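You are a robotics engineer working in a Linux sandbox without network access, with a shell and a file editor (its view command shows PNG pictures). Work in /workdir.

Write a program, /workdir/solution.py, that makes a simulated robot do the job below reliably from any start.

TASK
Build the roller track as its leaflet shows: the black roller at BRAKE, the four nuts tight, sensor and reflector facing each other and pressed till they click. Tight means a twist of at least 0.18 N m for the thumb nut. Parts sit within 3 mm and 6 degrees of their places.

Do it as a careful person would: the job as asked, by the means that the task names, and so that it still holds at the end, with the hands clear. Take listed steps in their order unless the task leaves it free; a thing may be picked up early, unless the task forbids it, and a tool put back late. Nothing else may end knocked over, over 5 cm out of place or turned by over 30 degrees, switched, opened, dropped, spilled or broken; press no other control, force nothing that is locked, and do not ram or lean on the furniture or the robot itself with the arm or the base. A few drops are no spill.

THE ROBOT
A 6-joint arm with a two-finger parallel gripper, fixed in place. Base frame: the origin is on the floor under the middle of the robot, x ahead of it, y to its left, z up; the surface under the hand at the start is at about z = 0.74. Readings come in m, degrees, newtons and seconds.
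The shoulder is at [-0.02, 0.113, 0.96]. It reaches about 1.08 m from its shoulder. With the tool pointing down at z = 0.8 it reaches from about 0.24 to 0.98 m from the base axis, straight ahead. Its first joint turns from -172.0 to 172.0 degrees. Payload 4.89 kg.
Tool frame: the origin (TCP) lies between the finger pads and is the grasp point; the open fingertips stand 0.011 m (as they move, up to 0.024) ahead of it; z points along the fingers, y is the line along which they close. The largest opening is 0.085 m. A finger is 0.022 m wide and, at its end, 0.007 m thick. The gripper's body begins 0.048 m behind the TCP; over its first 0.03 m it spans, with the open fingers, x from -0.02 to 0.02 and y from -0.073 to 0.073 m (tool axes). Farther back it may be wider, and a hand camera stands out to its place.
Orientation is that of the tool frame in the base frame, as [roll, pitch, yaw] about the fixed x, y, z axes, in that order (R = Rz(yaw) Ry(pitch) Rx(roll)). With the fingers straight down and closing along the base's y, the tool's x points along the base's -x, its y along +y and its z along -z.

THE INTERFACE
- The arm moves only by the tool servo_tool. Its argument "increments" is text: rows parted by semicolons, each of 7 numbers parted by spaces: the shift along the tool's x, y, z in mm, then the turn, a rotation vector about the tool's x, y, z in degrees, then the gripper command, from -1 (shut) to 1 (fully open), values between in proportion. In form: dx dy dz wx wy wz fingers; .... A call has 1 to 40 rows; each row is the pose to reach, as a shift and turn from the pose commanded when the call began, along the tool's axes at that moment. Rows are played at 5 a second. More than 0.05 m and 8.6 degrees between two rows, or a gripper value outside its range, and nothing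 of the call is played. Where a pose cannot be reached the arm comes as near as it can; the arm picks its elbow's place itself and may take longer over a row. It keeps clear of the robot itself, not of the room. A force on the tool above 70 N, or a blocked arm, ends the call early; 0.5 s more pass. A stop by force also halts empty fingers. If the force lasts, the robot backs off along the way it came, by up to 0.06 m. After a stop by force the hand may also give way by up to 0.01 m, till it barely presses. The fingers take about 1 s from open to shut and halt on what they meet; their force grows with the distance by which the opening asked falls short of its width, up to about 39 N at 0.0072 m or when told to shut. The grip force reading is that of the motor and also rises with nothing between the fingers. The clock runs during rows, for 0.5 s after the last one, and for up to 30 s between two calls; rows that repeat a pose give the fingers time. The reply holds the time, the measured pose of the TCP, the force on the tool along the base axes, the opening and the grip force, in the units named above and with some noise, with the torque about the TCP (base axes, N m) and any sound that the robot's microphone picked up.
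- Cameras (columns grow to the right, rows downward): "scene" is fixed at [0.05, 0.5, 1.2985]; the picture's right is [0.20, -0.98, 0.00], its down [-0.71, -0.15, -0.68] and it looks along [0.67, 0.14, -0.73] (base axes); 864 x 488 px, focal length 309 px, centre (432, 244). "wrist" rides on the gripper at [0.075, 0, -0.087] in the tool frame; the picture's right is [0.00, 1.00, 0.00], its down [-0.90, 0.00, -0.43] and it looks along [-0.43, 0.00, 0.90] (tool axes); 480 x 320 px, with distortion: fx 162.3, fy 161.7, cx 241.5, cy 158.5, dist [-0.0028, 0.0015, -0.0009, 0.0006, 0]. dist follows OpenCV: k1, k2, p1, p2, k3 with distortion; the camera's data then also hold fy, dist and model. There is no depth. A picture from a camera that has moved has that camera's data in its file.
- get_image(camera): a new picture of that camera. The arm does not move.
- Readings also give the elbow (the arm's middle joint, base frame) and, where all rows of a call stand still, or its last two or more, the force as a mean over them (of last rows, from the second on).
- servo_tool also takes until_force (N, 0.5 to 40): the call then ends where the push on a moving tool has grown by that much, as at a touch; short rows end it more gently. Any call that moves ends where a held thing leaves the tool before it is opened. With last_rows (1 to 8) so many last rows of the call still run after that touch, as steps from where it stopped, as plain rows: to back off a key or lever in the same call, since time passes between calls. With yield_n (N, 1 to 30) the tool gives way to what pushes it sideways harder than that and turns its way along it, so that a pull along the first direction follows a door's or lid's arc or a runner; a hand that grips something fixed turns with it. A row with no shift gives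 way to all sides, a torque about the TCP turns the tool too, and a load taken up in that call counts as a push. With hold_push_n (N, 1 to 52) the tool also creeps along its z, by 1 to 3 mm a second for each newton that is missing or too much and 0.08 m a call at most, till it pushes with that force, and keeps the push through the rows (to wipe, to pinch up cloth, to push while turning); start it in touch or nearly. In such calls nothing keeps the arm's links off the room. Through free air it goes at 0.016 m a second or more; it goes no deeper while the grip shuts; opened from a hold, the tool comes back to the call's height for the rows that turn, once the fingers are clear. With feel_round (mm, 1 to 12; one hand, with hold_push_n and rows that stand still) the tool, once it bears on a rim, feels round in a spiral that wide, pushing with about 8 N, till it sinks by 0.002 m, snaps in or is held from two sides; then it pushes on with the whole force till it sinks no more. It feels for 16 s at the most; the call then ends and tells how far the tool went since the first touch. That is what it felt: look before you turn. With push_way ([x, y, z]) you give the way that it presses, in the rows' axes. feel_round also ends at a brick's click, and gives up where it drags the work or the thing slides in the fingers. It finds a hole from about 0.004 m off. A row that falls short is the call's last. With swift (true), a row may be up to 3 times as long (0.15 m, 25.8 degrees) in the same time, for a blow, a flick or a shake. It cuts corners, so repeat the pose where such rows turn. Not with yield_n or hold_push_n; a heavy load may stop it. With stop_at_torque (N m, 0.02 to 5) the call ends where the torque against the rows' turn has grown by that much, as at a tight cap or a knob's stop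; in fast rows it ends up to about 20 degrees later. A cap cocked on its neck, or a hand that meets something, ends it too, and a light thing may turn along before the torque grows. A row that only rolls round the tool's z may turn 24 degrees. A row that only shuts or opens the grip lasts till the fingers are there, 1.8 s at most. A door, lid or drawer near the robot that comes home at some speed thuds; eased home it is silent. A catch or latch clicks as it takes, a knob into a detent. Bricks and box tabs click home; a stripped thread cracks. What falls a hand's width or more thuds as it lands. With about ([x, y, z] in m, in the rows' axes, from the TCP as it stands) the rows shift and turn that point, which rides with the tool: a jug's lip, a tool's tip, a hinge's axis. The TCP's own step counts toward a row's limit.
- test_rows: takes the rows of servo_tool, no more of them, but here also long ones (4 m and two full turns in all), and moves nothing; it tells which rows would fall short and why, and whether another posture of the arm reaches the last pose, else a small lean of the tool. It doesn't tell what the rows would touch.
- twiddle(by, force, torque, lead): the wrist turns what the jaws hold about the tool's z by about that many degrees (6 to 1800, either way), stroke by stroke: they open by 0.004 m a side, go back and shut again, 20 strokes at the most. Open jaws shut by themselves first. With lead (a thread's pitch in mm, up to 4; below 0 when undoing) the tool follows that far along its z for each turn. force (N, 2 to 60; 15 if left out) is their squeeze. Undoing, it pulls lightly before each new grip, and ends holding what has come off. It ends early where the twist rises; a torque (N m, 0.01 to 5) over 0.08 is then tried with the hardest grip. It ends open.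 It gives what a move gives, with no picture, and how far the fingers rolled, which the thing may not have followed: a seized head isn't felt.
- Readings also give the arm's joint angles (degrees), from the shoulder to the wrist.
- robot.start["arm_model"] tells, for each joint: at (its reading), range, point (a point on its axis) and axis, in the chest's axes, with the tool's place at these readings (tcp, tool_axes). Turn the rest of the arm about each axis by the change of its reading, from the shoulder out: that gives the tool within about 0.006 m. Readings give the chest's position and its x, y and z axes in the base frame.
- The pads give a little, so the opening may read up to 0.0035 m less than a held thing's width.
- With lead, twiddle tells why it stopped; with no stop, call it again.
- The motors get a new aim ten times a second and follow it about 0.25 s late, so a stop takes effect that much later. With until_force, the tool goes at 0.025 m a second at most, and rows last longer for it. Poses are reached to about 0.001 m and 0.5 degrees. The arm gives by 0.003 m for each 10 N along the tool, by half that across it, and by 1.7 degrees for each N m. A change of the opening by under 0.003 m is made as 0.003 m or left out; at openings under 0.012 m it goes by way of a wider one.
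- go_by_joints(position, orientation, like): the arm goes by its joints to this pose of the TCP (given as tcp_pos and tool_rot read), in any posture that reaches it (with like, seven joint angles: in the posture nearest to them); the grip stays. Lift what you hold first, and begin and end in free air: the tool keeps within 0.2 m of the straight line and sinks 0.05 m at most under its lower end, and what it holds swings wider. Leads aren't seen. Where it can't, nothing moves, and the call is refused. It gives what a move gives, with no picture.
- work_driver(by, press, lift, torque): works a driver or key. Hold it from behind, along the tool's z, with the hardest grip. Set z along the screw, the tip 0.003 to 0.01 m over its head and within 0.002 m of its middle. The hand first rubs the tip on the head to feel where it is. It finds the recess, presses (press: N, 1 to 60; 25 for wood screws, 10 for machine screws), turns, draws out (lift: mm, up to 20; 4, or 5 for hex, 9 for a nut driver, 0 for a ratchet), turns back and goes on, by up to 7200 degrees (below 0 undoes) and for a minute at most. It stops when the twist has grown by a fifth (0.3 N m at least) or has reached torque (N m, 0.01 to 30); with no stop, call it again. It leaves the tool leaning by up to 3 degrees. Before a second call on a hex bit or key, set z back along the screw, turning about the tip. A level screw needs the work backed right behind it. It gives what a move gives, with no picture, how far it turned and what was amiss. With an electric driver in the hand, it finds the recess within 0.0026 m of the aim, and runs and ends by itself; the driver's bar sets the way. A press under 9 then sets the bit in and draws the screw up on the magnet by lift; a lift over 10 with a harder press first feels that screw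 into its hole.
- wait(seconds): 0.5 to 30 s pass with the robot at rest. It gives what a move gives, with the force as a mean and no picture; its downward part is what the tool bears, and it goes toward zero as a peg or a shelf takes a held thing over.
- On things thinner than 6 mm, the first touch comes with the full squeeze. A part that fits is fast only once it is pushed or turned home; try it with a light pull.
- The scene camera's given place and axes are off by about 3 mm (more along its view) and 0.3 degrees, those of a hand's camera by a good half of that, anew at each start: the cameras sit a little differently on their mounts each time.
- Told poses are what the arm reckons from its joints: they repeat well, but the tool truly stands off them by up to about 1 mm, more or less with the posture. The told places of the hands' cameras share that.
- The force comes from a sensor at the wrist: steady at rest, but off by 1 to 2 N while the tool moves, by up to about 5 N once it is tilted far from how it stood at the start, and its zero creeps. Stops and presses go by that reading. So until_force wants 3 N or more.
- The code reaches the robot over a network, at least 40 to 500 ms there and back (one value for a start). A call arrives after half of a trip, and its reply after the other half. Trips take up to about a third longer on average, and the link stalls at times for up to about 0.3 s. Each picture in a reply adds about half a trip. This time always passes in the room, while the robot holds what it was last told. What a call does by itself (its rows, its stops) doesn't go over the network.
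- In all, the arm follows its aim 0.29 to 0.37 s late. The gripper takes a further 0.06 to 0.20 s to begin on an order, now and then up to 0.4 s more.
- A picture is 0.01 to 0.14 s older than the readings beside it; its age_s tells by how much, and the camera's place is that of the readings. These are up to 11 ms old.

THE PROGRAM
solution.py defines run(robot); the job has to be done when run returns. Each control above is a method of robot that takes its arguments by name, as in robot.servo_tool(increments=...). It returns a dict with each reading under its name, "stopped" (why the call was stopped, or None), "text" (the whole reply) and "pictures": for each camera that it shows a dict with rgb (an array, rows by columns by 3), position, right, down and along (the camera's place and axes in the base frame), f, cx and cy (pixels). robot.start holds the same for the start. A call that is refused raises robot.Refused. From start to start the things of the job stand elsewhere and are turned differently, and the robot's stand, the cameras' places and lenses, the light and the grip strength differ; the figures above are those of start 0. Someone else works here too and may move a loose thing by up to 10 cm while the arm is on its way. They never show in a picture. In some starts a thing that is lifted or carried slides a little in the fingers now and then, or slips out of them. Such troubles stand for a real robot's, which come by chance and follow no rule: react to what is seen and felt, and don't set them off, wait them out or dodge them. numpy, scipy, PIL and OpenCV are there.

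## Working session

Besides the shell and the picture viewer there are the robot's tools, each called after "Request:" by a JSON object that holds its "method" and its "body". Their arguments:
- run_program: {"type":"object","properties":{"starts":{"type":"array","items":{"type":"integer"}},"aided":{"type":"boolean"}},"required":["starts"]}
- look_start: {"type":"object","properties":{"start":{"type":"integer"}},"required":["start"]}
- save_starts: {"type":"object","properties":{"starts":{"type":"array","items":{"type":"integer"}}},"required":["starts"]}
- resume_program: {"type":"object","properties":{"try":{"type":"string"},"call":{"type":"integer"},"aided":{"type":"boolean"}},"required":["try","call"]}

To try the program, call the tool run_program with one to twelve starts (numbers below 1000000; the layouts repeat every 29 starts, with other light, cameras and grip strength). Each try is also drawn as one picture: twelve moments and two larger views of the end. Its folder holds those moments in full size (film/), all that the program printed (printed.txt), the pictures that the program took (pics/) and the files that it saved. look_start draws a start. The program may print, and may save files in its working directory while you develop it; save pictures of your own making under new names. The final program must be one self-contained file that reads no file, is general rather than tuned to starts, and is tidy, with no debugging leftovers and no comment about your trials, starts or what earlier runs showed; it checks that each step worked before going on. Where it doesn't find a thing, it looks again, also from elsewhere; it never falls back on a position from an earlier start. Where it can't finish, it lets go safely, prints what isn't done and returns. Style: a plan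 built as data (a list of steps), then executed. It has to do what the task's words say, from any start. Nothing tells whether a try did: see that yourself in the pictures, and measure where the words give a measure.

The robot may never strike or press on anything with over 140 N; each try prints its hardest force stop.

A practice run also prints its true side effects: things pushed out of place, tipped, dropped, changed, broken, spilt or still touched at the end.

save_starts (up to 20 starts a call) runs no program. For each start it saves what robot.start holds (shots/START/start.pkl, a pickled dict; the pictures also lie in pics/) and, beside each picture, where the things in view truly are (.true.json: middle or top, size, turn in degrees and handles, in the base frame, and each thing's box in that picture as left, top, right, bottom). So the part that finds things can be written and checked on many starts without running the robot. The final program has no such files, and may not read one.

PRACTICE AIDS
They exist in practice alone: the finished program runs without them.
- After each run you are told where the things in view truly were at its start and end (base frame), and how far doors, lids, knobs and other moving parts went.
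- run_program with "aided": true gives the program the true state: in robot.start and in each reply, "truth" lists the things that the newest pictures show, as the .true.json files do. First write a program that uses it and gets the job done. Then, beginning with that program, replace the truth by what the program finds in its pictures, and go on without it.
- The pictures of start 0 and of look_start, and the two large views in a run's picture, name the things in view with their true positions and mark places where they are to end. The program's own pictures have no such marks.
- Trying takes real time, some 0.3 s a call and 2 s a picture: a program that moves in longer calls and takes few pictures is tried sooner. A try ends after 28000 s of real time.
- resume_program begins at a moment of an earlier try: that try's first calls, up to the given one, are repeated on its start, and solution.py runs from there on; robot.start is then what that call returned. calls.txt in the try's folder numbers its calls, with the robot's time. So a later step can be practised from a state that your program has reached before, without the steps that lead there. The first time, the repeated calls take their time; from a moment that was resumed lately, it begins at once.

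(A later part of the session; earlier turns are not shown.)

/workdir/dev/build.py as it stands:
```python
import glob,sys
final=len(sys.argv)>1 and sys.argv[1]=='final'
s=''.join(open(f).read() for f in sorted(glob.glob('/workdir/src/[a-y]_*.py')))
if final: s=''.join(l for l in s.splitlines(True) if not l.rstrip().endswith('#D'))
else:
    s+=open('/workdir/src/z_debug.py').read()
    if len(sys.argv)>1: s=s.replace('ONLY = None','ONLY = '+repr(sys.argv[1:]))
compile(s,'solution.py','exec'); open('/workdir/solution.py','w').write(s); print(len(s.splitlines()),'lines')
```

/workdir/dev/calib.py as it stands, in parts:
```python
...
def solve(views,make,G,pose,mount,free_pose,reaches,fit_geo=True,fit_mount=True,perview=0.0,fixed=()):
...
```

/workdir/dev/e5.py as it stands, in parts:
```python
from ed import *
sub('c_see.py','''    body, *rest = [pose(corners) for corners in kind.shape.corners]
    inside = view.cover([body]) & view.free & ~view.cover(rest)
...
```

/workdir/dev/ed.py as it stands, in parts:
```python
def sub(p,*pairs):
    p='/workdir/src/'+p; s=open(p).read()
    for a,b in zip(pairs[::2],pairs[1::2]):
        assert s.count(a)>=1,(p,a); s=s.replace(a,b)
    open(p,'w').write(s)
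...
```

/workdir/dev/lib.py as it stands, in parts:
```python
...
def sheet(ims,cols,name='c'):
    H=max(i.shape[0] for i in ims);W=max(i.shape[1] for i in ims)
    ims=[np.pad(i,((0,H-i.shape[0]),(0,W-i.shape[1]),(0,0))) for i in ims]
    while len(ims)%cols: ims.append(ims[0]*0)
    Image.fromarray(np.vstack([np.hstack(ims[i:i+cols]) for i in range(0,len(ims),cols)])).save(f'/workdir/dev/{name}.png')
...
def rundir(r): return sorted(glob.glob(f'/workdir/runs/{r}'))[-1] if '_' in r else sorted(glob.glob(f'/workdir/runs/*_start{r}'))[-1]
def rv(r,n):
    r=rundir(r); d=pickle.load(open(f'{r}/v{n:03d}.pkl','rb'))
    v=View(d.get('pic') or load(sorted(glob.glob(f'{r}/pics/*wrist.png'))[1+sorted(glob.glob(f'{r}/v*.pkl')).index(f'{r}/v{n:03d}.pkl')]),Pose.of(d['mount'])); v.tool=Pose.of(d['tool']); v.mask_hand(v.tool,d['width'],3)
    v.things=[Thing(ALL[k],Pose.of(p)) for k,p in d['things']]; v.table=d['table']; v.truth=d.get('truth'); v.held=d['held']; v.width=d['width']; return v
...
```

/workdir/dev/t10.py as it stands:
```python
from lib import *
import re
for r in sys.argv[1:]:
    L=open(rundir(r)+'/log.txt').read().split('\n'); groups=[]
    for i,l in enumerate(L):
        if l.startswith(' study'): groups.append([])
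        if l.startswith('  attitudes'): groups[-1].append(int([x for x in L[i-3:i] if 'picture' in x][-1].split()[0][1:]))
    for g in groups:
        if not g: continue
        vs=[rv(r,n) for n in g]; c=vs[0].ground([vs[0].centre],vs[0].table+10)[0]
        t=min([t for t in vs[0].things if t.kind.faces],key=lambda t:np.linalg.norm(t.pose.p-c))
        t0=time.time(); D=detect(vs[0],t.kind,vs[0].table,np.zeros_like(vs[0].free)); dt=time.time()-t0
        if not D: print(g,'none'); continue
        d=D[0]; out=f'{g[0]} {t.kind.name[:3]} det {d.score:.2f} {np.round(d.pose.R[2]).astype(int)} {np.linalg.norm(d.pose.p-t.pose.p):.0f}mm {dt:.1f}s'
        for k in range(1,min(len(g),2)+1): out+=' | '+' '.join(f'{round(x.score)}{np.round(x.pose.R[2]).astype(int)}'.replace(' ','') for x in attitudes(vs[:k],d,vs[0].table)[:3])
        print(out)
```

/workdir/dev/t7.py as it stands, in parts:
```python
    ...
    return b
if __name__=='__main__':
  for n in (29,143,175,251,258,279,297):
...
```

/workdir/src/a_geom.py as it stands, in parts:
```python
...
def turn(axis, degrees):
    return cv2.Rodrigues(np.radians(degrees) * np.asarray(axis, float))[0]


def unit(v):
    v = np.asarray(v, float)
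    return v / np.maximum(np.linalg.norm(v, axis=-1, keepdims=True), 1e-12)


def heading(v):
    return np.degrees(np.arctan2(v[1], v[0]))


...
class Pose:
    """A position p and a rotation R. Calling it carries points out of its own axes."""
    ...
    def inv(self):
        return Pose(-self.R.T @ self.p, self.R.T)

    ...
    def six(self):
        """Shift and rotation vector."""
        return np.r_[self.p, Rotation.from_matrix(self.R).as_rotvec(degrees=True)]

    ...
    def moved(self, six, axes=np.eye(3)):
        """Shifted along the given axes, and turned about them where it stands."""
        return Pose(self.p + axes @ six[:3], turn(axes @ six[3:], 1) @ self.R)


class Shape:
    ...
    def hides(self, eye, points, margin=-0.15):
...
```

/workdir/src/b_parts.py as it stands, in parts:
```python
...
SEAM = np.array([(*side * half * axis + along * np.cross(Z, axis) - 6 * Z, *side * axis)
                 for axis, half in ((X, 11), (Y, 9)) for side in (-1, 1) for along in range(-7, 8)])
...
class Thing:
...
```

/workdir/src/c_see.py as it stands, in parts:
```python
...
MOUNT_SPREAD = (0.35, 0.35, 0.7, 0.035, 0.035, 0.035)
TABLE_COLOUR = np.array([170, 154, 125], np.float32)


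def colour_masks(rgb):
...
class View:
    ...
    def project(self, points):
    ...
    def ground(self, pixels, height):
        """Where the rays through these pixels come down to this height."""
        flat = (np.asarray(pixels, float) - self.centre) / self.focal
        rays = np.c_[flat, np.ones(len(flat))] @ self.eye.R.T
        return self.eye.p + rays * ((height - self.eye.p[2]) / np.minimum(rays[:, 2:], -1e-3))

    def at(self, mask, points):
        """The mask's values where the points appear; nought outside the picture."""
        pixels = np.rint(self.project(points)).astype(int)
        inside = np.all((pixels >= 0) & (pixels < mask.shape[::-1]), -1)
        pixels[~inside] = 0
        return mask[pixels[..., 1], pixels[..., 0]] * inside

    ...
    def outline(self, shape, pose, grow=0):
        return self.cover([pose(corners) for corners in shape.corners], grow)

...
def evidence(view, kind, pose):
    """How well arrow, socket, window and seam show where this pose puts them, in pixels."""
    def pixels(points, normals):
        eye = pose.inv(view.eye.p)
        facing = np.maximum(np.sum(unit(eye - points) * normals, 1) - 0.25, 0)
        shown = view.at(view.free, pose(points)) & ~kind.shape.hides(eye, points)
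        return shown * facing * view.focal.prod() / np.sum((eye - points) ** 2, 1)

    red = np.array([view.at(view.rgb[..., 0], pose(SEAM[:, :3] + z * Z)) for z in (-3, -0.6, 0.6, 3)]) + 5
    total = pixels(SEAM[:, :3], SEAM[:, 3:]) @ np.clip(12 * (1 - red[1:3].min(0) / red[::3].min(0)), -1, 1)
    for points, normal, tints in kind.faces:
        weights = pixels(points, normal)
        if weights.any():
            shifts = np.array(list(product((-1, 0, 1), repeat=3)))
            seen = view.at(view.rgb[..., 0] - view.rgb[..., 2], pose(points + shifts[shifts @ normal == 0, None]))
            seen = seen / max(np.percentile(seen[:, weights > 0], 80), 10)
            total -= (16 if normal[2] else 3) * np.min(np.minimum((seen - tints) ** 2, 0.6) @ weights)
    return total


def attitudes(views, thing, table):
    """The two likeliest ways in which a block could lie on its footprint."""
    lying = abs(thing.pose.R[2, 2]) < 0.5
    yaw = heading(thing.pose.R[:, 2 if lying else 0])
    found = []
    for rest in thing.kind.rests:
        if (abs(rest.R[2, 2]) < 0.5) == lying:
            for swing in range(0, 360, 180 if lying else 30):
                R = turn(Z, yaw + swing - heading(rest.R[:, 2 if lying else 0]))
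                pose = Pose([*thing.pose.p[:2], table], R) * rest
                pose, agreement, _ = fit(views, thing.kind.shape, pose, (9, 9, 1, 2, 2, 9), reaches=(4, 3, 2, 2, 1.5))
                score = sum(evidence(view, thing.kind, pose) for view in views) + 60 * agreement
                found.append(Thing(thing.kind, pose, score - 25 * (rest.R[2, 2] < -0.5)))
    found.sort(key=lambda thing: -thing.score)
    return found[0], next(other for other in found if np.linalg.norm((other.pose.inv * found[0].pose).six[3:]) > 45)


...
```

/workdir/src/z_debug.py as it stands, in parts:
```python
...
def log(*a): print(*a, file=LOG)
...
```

View /workdir/dev/c.png

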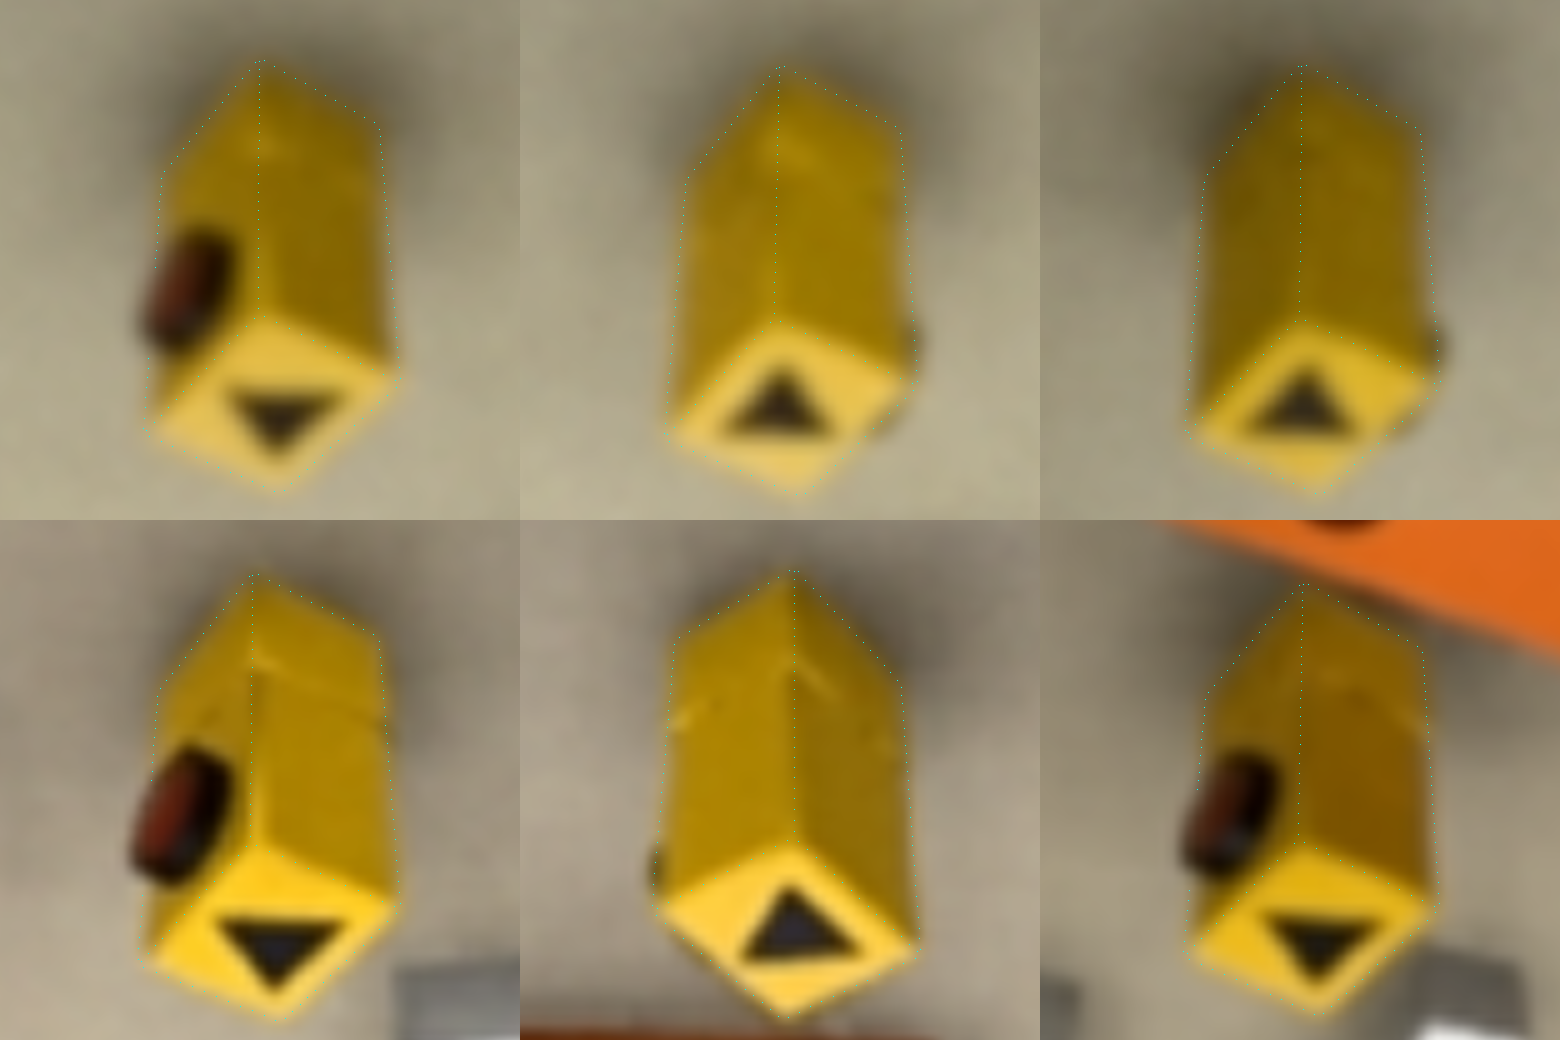

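```bash
cd /workdir/dev; cat > t15.py <<'E'
from lib import *
GAMMA=float(os.environ.get('G',1)); SIG=float(os.environ.get('S',1.0)); IT=int(os.environ.get('IT',4))
def patches(kind):
    body,window=kind.shape.corners
    P=[(1,window,None)]
    for i,(axis,side) in enumerate(product((X,Y,Z),(-1,1))):
        P.append((3+i,body[side*body@axis>0],side*axis))
    P+=[(2,np.array([(0,6,22),(6.6,-6,22),(-6.6,-6,22)]),Z),(9,np.array([(x,y,-22) for x,y in product((-4.7,4.7),repeat=2)]),-Z),(1,window,Y)]
    return P
def leftover(view,kind,pose,area,show=False):
    rows,cols=np.nonzero(area); top,left=rows.min(),cols.min(); size=np.ptp(rows)+1,np.ptp(cols)+1
    labels=np.zeros((3*size[0],3*size[1]),np.uint8); eye=pose.inv(view.eye.p)
    for label,corners,normal in kind.P:
        if normal is None or (eye-corners[0])@normal>0:
            px=(view.project(pose(corners))-(left,top))*3+1
            cv2.fillConvexPoly(labels,cv2.convexHull(np.rint(16*px).astype(np.int32)),label,shift=4)
    layers=cv2.resize(np.eye(10,dtype=np.float32)[labels],size[::-1],interpolation=cv2.INTER_AREA)
    layers=cv2.GaussianBlur(layers,(0,0),SIG)[rows-top,cols-left]
    seen=255*(view.rgb[rows,cols]/255)**GAMMA
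    near=np.linalg.norm(view.ground(np.c_[cols,rows],view.table)-pose.p*(1,1,0)-view.table*Z,axis=1)
    A=np.c_[np.delete(layers,2,1),layers[:,0]*np.exp(-near/20)]
    seen=seen-layers[:,2:3]*255*(35/255)**GAMMA
    res=seen-A@np.linalg.solve(A.T@A+1e-3*np.eye(A.shape[1]),A.T@seen)
    if show:
        im=np.zeros((*size,3)); im[rows-top,cols-left]=255*np.clip((255*(view.rgb[rows,cols]/255)**GAMMA-res)/255,0,1)**(1/GAMMA); return im,view.rgb[top:top+size[0],left:left+size[1]]
    return res.ravel()
def att(views,thing,table):
    kind=thing.kind; kind.P=patches(kind)
    areas=[v.outline(kind.shape,thing.pose,4)&v.free for v in views]
    f=lambda pose: np.concatenate([leftover(v,kind,pose,a) for v,a in zip(views,areas)])
    lying=abs(thing.pose.R[2,2])<.5; yaw=heading(thing.pose.R[:,2 if lying else 0]); found=[]
    for rest in kind.rests:
        if (abs(rest.R[2,2])<.5)==lying:
            for swing in range(0,360,180 if lying else 30):
                pose=Pose([*thing.pose.p[:2],table],turn(Z,yaw+swing-heading(rest.R[:,2 if lying else 0])))*rest
                steps=np.diag([1,1,1,3,3,4.])
                for _ in range(IT):
                    r=f(pose); J=np.array([(f(pose.moved(s))-f(pose.moved(-s)))/2 for s in steps]).T
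                    d=np.linalg.solve(J.T@J+np.diag([1,1,30,30,30,1])*300*len(views),-J.T@r)
                    pose=pose.moved(d@steps)
                found.append(Thing(kind,pose,np.sqrt(np.mean(f(pose)**2))))
    found.sort(key=lambda t:t.score)
    return found[0],next(o for o in found if np.linalg.norm((o.pose.inv*found[0].pose).six[3:])>45),areas
def groups(r):
    L=open(rundir(r)+'/log.txt').read().split('\n'); G=[]
    for i,l in enumerate(L):
        if l.startswith(' study'): G.append([])
        if l.startswith('  attitudes'): G[-1].append(int([x for x in L[i-3:i] if 'picture' in x][-1].split()[0][1:]))
    return [g for g in G if g]
if __name__=='__main__':
  ims=[]
  for r in sys.argv[1:]:
    for g in groups(r):
        vs=[rv(r,n) for n in g[:2]]; c=vs[0].ground([vs[0].centre],vs[0].table+10)[0]
        t=min([t for t in vs[0].things if t.kind.faces],key=lambda t:np.linalg.norm(t.pose.p-c))
        tr=[x for x in vs[0].truth or [] if t.kind.name in x.get('name','')]
        t0=time.time(); b,s,areas=att(vs,t,vs[0].table)
        print(r,g[0],t.kind.name[:3],f'{b.score:.1f} {s.score:.1f} ratio {s.score/b.score:.2f}',np.round(b.pose.R[2],1),np.round(s.pose.R[2]).astype(int),'yaw',round(heading(b.pose.R[:,0])),tr and (tr[0]['yaw'],tr[0]['tilt'],np.round(b.pose.p-1000*np.array(tr[0]['centre']))),f'{time.time()-t0:.1f}s')
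        for v,a in zip(vs,areas):
            ims+= [cv2.resize(x.clip(0,255).astype(np.uint8),None,fx=2,fy=2,interpolation=cv2.INTER_CUBIC) for x in leftover(v,t.kind,b.pose,a,True)[::-1]]
  sheet(ims,12)
E
rm -f c.png; python3 t15.py 014_start8; G=2.2 python3 t15.py 014_start8
```

```text
014_start8 32 ref 10.8 11.0 ratio 1.01 [1.  0.1 0. ] [0 1 0] yaw -97 [] 0.9s
014_start8 54 ref 9.7 9.8 ratio 1.02 [-0.  1. -0.] [1 0 0] yaw 121 [] 0.9s
014_start8 74 ref 12.5 12.5 ratio 1.00 [ 0.  0. -1.] [0 0 1] yaw 98 [] 2.4s
014_start8 114 sen 13.0 14.4 ratio 1.11 [ 1.  -0.  -0.1] [-1  0  0] yaw -38 (-50.0, 90, array([-0.,  2., -0.])) 0.9s
014_start8 138 sen 11.2 13.0 ratio 1.16 [ 1.  -0.  -0.1] [-1  0  0] yaw -41 (-53.0, 90, array([-0.,  2., -0.])) 0.9s
014_start8 160 sen 9.9 12.1 ratio 1.23 [ 1. -0. -0.] [-1  0  0] yaw -25 (13.0, 90, array([-2.,  2., -1.])) 0.9s
014_start8 180 sen 11.6 12.8 ratio 1.10 [ 0. -0.  1.] [ 0  0 -1] yaw -145 (-150.0, 0, array([-2.,  0.,  0.])) 2.5s
014_start8 204 sen 11.6 11.8 ratio 1.02 [-0.  -1.   0.2] [0 1 0] yaw 121 (121.0, 81, array([-1.,  1.,  2.])) 0.9s
014_start8 210 sen 11.0 11.0 ratio 1.01 [ 0.   1.  -0.2] [ 0 -1  0] yaw 121 (121.0, 81, array([-1.,  1.,  1.])) 0.9s
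014_start8 232 sen 12.7 13.1 ratio 1.03 [ 0. -0.  1.] [ 0  0 -1] yaw 65 (61.0, 0, array([ 1., -1.,  0.])) 2.7s
014_start8 32 ref 8.9 9.1 ratio 1.02 [0. 1. 0.] [0 1 0] yaw -99 [] 1.0s
014_start8 54 ref 7.1 7.2 ratio 1.02 [-0.  1. -0.] [0 1 0] yaw 121 [] 0.9s
014_start8 74 ref 10.1 10.7 ratio 1.06 [-0. -0.  1.] [ 0  0 -1] yaw -86 [] 2.6s
014_start8 114 sen 12.4 13.3 ratio 1.07 [ 1.  -0.  -0.1] [-1  0  0] yaw -33 (-50.0, 90, array([-0.,  2.,  0.])) 0.9s
014_start8 138 sen 9.8 10.9 ratio 1.10 [ 1.  -0.  -0.1] [-1  0  0] yaw -41 (-53.0, 90, array([-0.,  2.,  0.])) 0.9s
014_start8 160 sen 7.2 8.1 ratio 1.12 [ 1. -0. -0.] [-1  0  0] yaw -21 (13.0, 90, array([-2.,  2., -0.])) 0.9s
014_start8 180 sen 6.9 10.0 ratio 1.45 [ 0. -0.  1.] [ 0  0 -1] yaw -149 (-150.0, 0, array([-2.,  0.,  0.])) 2.5s
014_start8 204 sen 8.9 8.9 ratio 1.01 [0.  1.  0.1] [ 0 -1  0] yaw -59 (121.0, 81, array([0., 1., 2.])) 0.9s
014_start8 210 sen 8.1 8.1 ratio 1.00 [0.  1.  0.1] [0 1 0] yaw -59 (121.0, 81, array([-0.,  0.,  2.])) 0.9s
014_start8 232 sen 8.6 10.8 ratio 1.25 [0. 0. 1.] [ 0  0 -1] yaw 61 (61.0, 0, array([ 1., -1.,  0.])) 2.5s
```

View /workdir/dev/c.png

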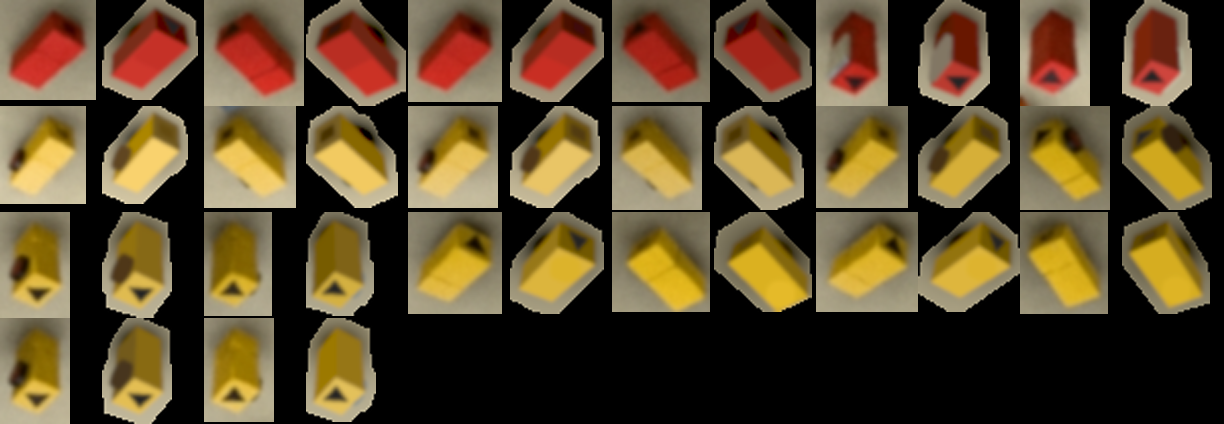

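```bash
cd /workdir/dev; python3 - <<'E'
s=open('t15.py').read()
a=s.index("    seen=255*(view.rgb"); b=s.index("def att(")
s=s[:a]+'''    lin=255*(view.rgb[rows,cols]/255)**GAMMA
    seen=lin[:,0]-lin[:,2]
    layers[:,7]+=SOCK*layers[:,9]
    near=np.linalg.norm(view.ground(np.c_[cols,rows],view.table)-pose.p*(1,1,0)-view.table*Z,axis=1)
    A=np.c_[layers[:,[0,3,4,5,6,7,8]],layers[:,0]*np.exp(-near/20)]
    fitted=A@np.linalg.solve(A.T@A+1e-3*np.eye(A.shape[1]),A.T@seen)
    res=10*(np.sqrt(np.maximum(seen,0)+C)-np.sqrt(np.maximum(fitted,0)+C))
    if show:
        out=[]
        for x in (fitted,seen):
            im=np.zeros((*size,3)); im[rows-top,cols-left]=18*np.sqrt(np.maximum(x,0))[:,None]; out.append(im)
        return out
    return res.ravel()
'''+s[b:]
s=s.replace("def patches","SOCK=float(os.environ.get('K',.35)); C=float(os.environ.get('C',3))\ndef patches",1).replace("*300*","*30*").replace("get('G',1)","get('G',2.2)")
open('t15.py','w').write(s)
E
rm -f c.png; for S in 0.8 1.2; do S=$S python3 t15.py 014_start8; done
```

```text
014_start8 32 ref 6.0 6.1 ratio 1.01 [ 0. -1. -0.] [ 0 -1  0] yaw -99 [] 0.9s
014_start8 54 ref 5.3 5.4 ratio 1.02 [ 0. -1. -0.] [ 0 -1  0] yaw -60 [] 0.9s
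014_start8 74 ref 9.3 9.4 ratio 1.01 [-0. -0. -1.] [0 0 1] yaw 96 [] 2.4s
014_start8 114 sen 9.2 10.3 ratio 1.12 [ 1. -0. -0.] [ 0 -1  0] yaw -81 (-50.0, 90, array([ 1.,  1., -0.])) 0.8s
014_start8 138 sen 7.6 9.1 ratio 1.20 [ 1. -0. -0.] [ 0 -1  0] yaw -85 (-53.0, 90, array([ 1.,  1., -0.])) 0.9s
014_start8 160 sen 6.6 8.8 ratio 1.33 [ 1. -0. -0.] [-1  0  0] yaw -50 (13.0, 90, array([-1.,  2.,  0.])) 0.9s
014_start8 180 sen 7.5 11.5 ratio 1.52 [-0. -0.  1.] [ 0  0 -1] yaw -147 (-150.0, 0, array([-1.,  0.,  0.])) 2.4s
014_start8 204 sen 5.9 6.4 ratio 1.09 [ 0.  -1.   0.1] [ 0 -1  0] yaw 120 (121.0, 81, array([0., 1., 2.])) 0.9s
014_start8 210 sen 5.6 6.0 ratio 1.06 [ 0.  -1.   0.1] [ 0 -1  0] yaw 120 (121.0, 81, array([0., 0., 3.])) 0.9s
014_start8 232 sen 7.6 10.9 ratio 1.44 [ 0. -0.  1.] [ 0  0 -1] yaw 62 (61.0, 0, array([ 1., -2.,  0.])) 2.4s
014_start8 32 ref 4.9 5.0 ratio 1.02 [ 0. -1. -0.] [ 0 -1  0] yaw -99 [] 0.9s
014_start8 54 ref 4.1 4.2 ratio 1.02 [ 0. -1. -0.] [ 0 -1  0] yaw -60 [] 0.9s
014_start8 74 ref 7.7 8.9 ratio 1.15 [-0.  -0.1  1. ] [ 0  0 -1] yaw -84 [] 2.4s
014_start8 114 sen 7.7 9.6 ratio 1.25 [ 1. -0. -0.] [ 0 -1  0] yaw -79 (-50.0, 90, array([ 1.,  2., -0.])) 0.9s
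014_start8 138 sen 6.1 8.5 ratio 1.38 [ 1. -0. -0.] [ 0 -1  0] yaw -96 (-53.0, 90, array([ 1.,  1., -0.])) 0.9s
014_start8 160 sen 5.1 8.0 ratio 1.55 [ 1. -0. -0.] [-1  0  0] yaw -43 (13.0, 90, array([-1.,  2.,  0.])) 0.9s
014_start8 180 sen 5.7 11.1 ratio 1.92 [-0. -0.  1.] [ 0  0 -1] yaw -148 (-150.0, 0, array([-1.,  0.,  0.])) 2.3s
014_start8 204 sen 4.7 5.2 ratio 1.11 [-0.  -1.   0.1] [ 0 -1  0] yaw 120 (121.0, 81, array([0., 1., 2.])) 0.9s
014_start8 210 sen 4.3 4.7 ratio 1.11 [ 0.  -1.   0.1] [ 0 -1  0] yaw 120 (121.0, 81, array([0., 0., 2.])) 0.9s
014_start8 232 sen 5.9 10.5 ratio 1.79 [ 0. -0.  1.] [ 0  0 -1] yaw 62 (61.0, 0, array([ 1., -2.,  0.])) 2.4s
```

View /workdir/dev/c.png

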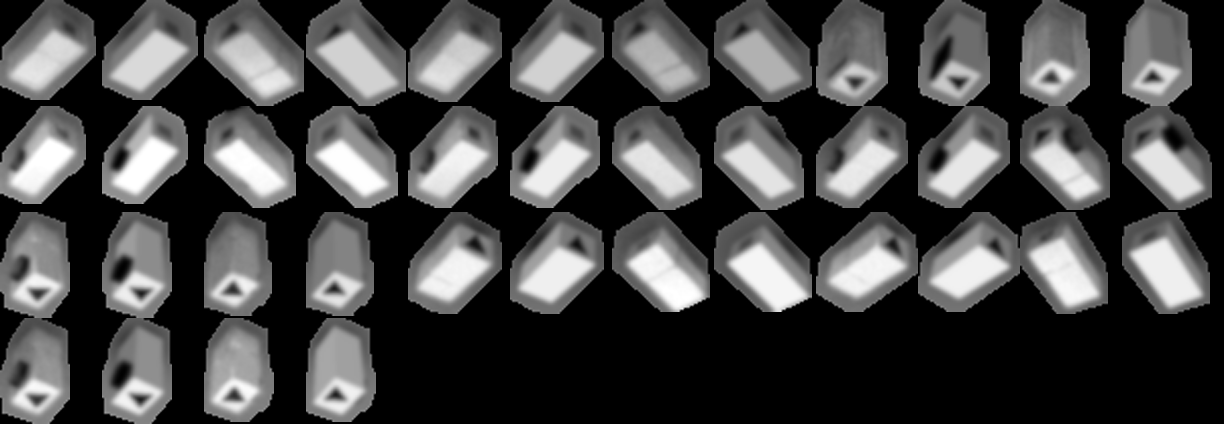

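```bash
cd /workdir/dev; python3 - <<'E'
s=open('t15.py').read()
a=s.index("    lin=255*(view.rgb"); b=s.index("    if show:")
s=s[:a]+'''    lin=(view.rgb[rows,cols]/view.tc)**GAMMA
    seen=100*(lin[:,0]-lin[:,2])
    layers[:,7]+=SOCK*layers[:,9]
    A=layers[:,[0,3,4,5,6,7,8,10]]
    if WT:
        w=1/(np.maximum(seen,0)+C)**WT
        fitted=A@np.linalg.solve(A.T@(A*w[:,None]**2)+1e-7*np.eye(A.shape[1]),A.T@(seen*w**2))
        res=(seen-fitted)*w*10
    else:
        fitted=A@np.linalg.solve(A.T@A+1e-3*np.eye(A.shape[1]),A.T@seen)
        res=10*(np.sqrt(np.maximum(seen,0)+C)-np.sqrt(np.maximum(fitted,0)+C))
'''+s[b:]
s=s.replace("np.eye(10,","np.eye(11,").replace("SOCK=","WT=float(os.environ.get('W',0)); SOCK=",1).replace("get('S',1.0)","get('S',1.1)")
s=s.replace("        P.append((3+i,body[side*body@axis>0],side*axis))","        face=body[side*body@axis>0]; P.append((3+i,face,side*axis))\n        if not axis[2]: P.append((10,face*(1,1,0)-6*Z,side*axis))")
s=s.replace("    f=lambda pose","    for v in views: v.tc=np.median(v.rgb[v.colours['table']&v.outline(kind.shape,thing.pose,20)],0)\n    f=lambda pose")
s=s.replace("""print(r,g[0],t.kind.name[:3],f'{b.score:.1f} {s.score:.1f} ratio {s.score/b.score:.2f}',np.round(b.pose.R[2],1),np.round(s.pose.R[2]).astype(int),'yaw',round(heading(b.pose.R[:,0])),tr and (tr[0]['yaw'],tr[0]['tilt'],np.round(b.pose.p-1000*np.array(tr[0]['centre']))),f'{time.time()-t0:.1f}s')""",
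"""print(f"{r[1:3]}/{r[9:]}:{g[0]}{t.kind.name[0]}",''.join('-0+'[int(round(x))+1] for x in b.pose.R[2])+f"@{heading(b.pose.R[:,2 if abs(b.pose.R[2,2])<.5 else 0]):.0f}",f'{b.score:.1f} x{s.score/b.score:.2f}',end=' | ')""")
open('t15.py','w').write(s)
E
nproc; R="012_start6 013_start6 013_start7 013_start8 014_start10 014_start11 014_start8"; for r in $R; do grep -c attitudes ../runs/$r/log.txt; done | tr '\n' ' '; for e in "W=0 C=3" "W=0.5 C=10" "W=0.8 C=15"; do (env $e python3 t15.py 013_start6 013_start7 013_start8 014_start10 014_start11 014_start8 > "/tmp/o_$e" 2>&1 &) ; done; sleep 75; tail -n 5 /tmp/o_W*
```

```text
2
0 2 4 2 6 12 26 ==> /tmp/o_W=0 C=3 <==
13/6:26r 00+@171 13.1 x1.15 | 13/7:24r 0-0@-129 5.8 x1.09 | 13/7:44r 00+@92 11.2 x1.39 | 13/8:32r 0-0@-9 5.7 x1.02 | 14/10:24r 00+@151 11.5 x1.29 | 14/10:64s +00@148 7.1 x1.11 | 14/10:84s 00+@-178 11.7 x1.63 | 14/11:24r 0-0@131 5.7 x1.08 | 14/11:46r 0-0@134 5.9 x1.07 | 14/11:66r 00+@120 8.3 x1.56 | 14/11:103s +00@-147 13.3 x1.19 | 14/11:123s +00@-151 7.2 x1.74 | 14/11:143s 00+@-58 20.1 x1.15 | 14/8:32r 0-0@-9 5.7 x1.01 | 14/8:54r 0-0@30 5.8 x1.05 | 14/8:74r 00+@-88 6.8 x1.49 | 14/8:114s +00@-33 6.4 x1.35 | 14/8:138s +00@-36 6.7 x1.42 | 14/8:160s +00@30 7.9 x1.41 | 14/8:180s 00+@-148 8.4 x1.49 | 14/8:204s 0-0@-150 6.0 x1.14 | 14/8:210s 0-0@-150 6.0 x1.09 | 14/8:232s 00+@62 7.6 x1.46 | 
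==> /tmp/o_W=0.5 C=10 <==
13/6:26r 00+@169 35.9 x1.13 | 13/7:24r 0-0@-129 10.8 x1.06 | 13/7:44r 00+@92 45.2 x1.04 | 13/8:32r 0-0@-9 10.5 x1.02 | 14/10:24r 00+@153 23.4 x1.44 | 14/10:64s +00@148 13.1 x1.12 | 14/10:84s 00+@-179 21.0 x1.71 | 14/11:24r 0-0@131 11.0 x1.04 | 14/11:46r 0-0@134 11.5 x1.05 | 14/11:66r 00+@120 15.1 x1.58 | 14/11:103s +00@-147 18.1 x1.19 | 14/11:123s +00@-151 13.1 x1.43 | 14/11:143s 00+@-58 27.5 x1.30 | 14/8:32r 0-0@-9 10.4 x1.02 | 14/8:54r 0-0@30 11.6 x1.03 | 14/8:74r 00+@-89 13.0 x1.32 | 14/8:114s +00@-33 11.7 x1.43 | 14/8:138s +00@-36 11.4 x1.51 | 14/8:160s +00@30 13.6 x1.51 | 14/8:180s 00+@-149 14.8 x1.50 | 14/8:204s 0-0@-150 11.6 x1.12 | 14/8:210s 0-0@-150 11.3 x1.09 | 14/8:232s 00+@62 13.5 x1.40 | 
==> /tmp/o_W=0.8 C=15 <==
13/6:26r 00+@168 12.3 x1.09 | 13/7:24r 0-0@-129 3.2 x1.08 | 13/7:44r 00+@91 15.6 x1.01 | 13/8:32r 0-0@-9 2.9 x1.02 | 14/10:24r 00+@154 7.5 x1.28 | 14/10:64s +00@148 3.7 x1.10 | 14/10:84s 00+@-179 5.8 x1.57 | 14/11:24r 0-0@131 3.1 x1.04 | 14/11:46r 0-0@134 3.3 x1.04 | 14/11:66r 00+@120 4.6 x1.52 | 14/11:103s +00@-148 4.6 x1.23 | 14/11:123s +00@-151 3.7 x1.43 | 14/11:143s 00+@-59 6.8 x1.36 | 14/8:32r 0-0@-9 3.0 x1.02 | 14/8:54r 0-0@30 3.5 x1.03 | 14/8:74r 00+@-88 4.1 x1.27 | 14/8:114s +00@-33 3.6 x1.34 | 14/8:138s +00@-36 3.4 x1.45 | 14/8:160s +00@30 4.1 x1.41 | 14/8:180s 00+@-150 4.4 x1.46 | 14/8:204s 0-0@-150 3.3 x1.13 | 14/8:210s 0-0@-150 3.3 x1.08 | 14/8:232s 00+@61 3.8 x1.42 | 
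```

```bash
cd /workdir/dev; cat > t16.py <<'E'
import t15, lib
from lib import *
G=float(os.environ.get('G',2.2)); P=float(os.environ.get('P',1))
def evidence(view, kind, pose):
    def pixels(points, normals):
        eye = pose.inv(view.eye.p)
        facing = np.maximum(np.sum(unit(eye - points) * normals, 1) - 0.25, 0)
        shown = view.at(view.free, pose(points)) & ~kind.shape.hides(eye, points)
        return shown * facing * view.focal.prod() / np.sum((eye - points) ** 2, 1)
    red = np.array([view.at(view.rgb[..., 0], pose(SEAM[:, :3] + z * Z)) for z in (-3, -0.6, 0.6, 3)]) + 5
    total = pixels(SEAM[:, :3], SEAM[:, 3:]) @ np.clip(12 * (1 - red[1:3].min(0) / red[::3].min(0)), -1, 1)
    if not hasattr(view,'ch'):
        lin=255*(view.rgb/255)**G; view.ch=lin[...,0]-lin[...,2]
    for points, normal, tints in kind.faces:
        weights = pixels(points, normal)
        if weights.any():
            shifts = np.array(list(product((-1, 0, 1), repeat=3)))
            seen = view.at(view.ch, pose(points + shifts[shifts @ normal == 0, None]))
            seen = seen / max(np.percentile(seen[:, weights > 0], 80), 3)
            total -= (16 if normal[2] else 3) * np.min(np.minimum((seen - tints**P) ** 2, 0.6) @ weights)
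    return total
lib.evidence=evidence
for r in sys.argv[1:]:
    for g in t15.groups(r):
        vs=[rv(r,n) for n in g[:2]]; c=vs[0].ground([vs[0].centre],vs[0].table+10)[0]
        t=min([t for t in vs[0].things if t.kind.faces],key=lambda t:np.linalg.norm(t.pose.p-c))
        b,s=lib.attitudes(vs,t,vs[0].table)
        print(f"{r[1:3]}/{r[9:]}:{g[0]}{t.kind.name[0]}",''.join('-0+'[int(round(x))+1] for x in b.pose.R[2])+f"@{heading(b.pose.R[:,2 if abs(b.pose.R[2,2])<.5 else 0]):.0f}",f'{b.score:.0f} +{b.score-s.score:.0f}',end=' | ')
print()
E
R="013_start6 013_start7 013_start8 014_start10 014_start11 014_start8"; G=1 python3 t16.py $R & G=2.2 python3 t16.py $R > /tmp/o2; wait; cat /tmp/o2
```

```text
13/6:26r 00+@172 3 +174 | 13/7:24r 0-0@-127 -48 +56 | 13/7:44r 00+@94 -52 +41 | 13/8:32r 0-0@-8 -45 +48 | 14/10:24r 00+@148 0 +286 | 14/10:64s +00@148 -1 +36 | 14/10:84s 00+@-177 -11 +158 | 14/11:24r 0-0@131 -17 +51 | 14/11:46r 0-0@134 -19 +41 | 14/11:66r 00+@125 -18 +90 | 14/11:103s +00@-147 -10 +39 | 14/11:123s +00@-151 -18 +52 | 14/11:143s 00+@-57 -2 +90 | 14/8:32r 0-0@-8 -50 +29 | 14/8:54r 0-0@31 -52 +40 | 14/8:74r 00+@-87 -70 +22 | 14/8:114s +00@-33 -20 +14 | 14/8:138s +00@-37 -19 +18 | 14/8:160s +00@29 -25 +90 | 14/8:180s 00-@38 -76 +0 | 14/8:204s 0-0@-150 -31 +34 | 14/8:210s 0-0@-150 -35 +33 | 14/8:232s 00-@-113 -61 +1 | 
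13/6:26r 00+@172 -121 +155 | 13/7:24r 0-0@-127 -46 +73 | 13/7:44r 00+@94 -53 +150 | 13/8:32r 0-0@-8 -57 +35 | 14/10:24r 00+@155 -108 +272 | 14/10:64s +00@148 -37 +60 | 14/10:84s 00+@-177 -85 +268 | 14/11:24r 0-0@131 -56 +57 | 14/11:46r 0-0@134 -60 +52 | 14/11:66r 00+@125 -52 +188 | 14/11:103s +00@-147 -68 +58 | 14/11:123s +00@-151 -65 +127 | 14/11:143s 00+@-57 -39 +219 | 14/8:32r 0-0@-8 -65 +37 | 14/8:54r 0-0@31 -48 +52 | 14/8:74r 00+@-87 -61 +112 | 14/8:114s +00@-33 -48 +23 | 14/8:138s +00@-37 -65 +25 | 14/8:160s +00@29 -65 +96 | 14/8:180s 00+@-142 -40 +161 | 14/8:204s 0-0@-150 -34 +104 | 14/8:210s 0-0@-150 -38 +83 | 14/8:232s 00+@68 -33 +143 | 
```

```bash
cd /workdir/dev; cat ed.py; python3 - <<'E'
from ed import *
sub('c_see.py','''    for points, normal, tints in kind.faces:
        weights = pixels(points, normal)''','''    light = 255 * (view.rgb / 255) ** GAMMA
    for points, normal, tints in kind.faces:
        weights = pixels(points, normal)''',
'''seen = view.at(view.rgb[..., 0] - view.rgb[..., 2], pose(''','''seen = view.at(light[..., 0] - light[..., 2], pose(''',
'''seen[:, weights > 0], 80), 10)''','''seen[:, weights > 0], 80), 3)''',
'''TABLE_COLOUR = np.array([170, 154, 125], np.float32)
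''','''TABLE_COLOUR = np.array([170, 154, 125], np.float32)
GAMMA = 2.2
''')
E
python3 build.py; python3 t10.py 014_start8 | cut -c1-150
```

```text
def sub(p,*pairs):
    p='/workdir/src/'+p; s=open(p).read()
    for a,b in zip(pairs[::2],pairs[1::2]):
        assert s.count(a)>=1,(p,a); s=s.replace(a,b)
    open(p,'w').write(s)
def repl(p,start,end,new):
    p='/workdir/src/'+p; s=open(p).read(); i=s.index(start); j=s.index(end,i+len(start)) if end else len(s)
    open(p,'w').write(s[:i]+new+s[j:])
1433 lines
32 ref det 0.85 [0 1 0] 3mm 0.1s | -10[0-10] -31[0-10] | -63[0-10] -102[0-10]
54 ref det 0.85 [0 1 0] 3mm 0.1s | -5[0-10] -36[-100] | -47[0-10] -99[0-10]
74 ref det 0.79 [ 0  0 -1] 1mm 0.1s | -7[001] -80[00-1] | -60[001] -172[00-1]
114 sen det 0.88 [-1  0  0] 0mm 0.1s | 28[100] 17[-100] | -46[100] -72[-100]
138 sen det 0.89 [-1  0  0] 0mm 0.1s | 7[100] -13[100] | -63[100] -88[100]
160 sen det 0.88 [-1  0  0] 0mm 0.1s | 4[100] -21[100] | -64[100] -163[100]
180 sen det 0.78 [0 0 1] 0mm 0.1s | 14[001] -91[00-1] | -41[001] -200[00-1]
204 sen det 0.76 [0 1 0] 0mm 0.1s | 9[0-10] -63[0-10] | -35[0-10] -139[0-10]
210 sen det 0.70 [0 1 0] 5mm 0.1s | 12[0-10] -35[0-10] | -35[0-10] -117[0-10]
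232 sen det 0.81 [0 0 1] 0mm 0.1s | 18[001] -75[00-1] | -33[001] -172[00-1]
```

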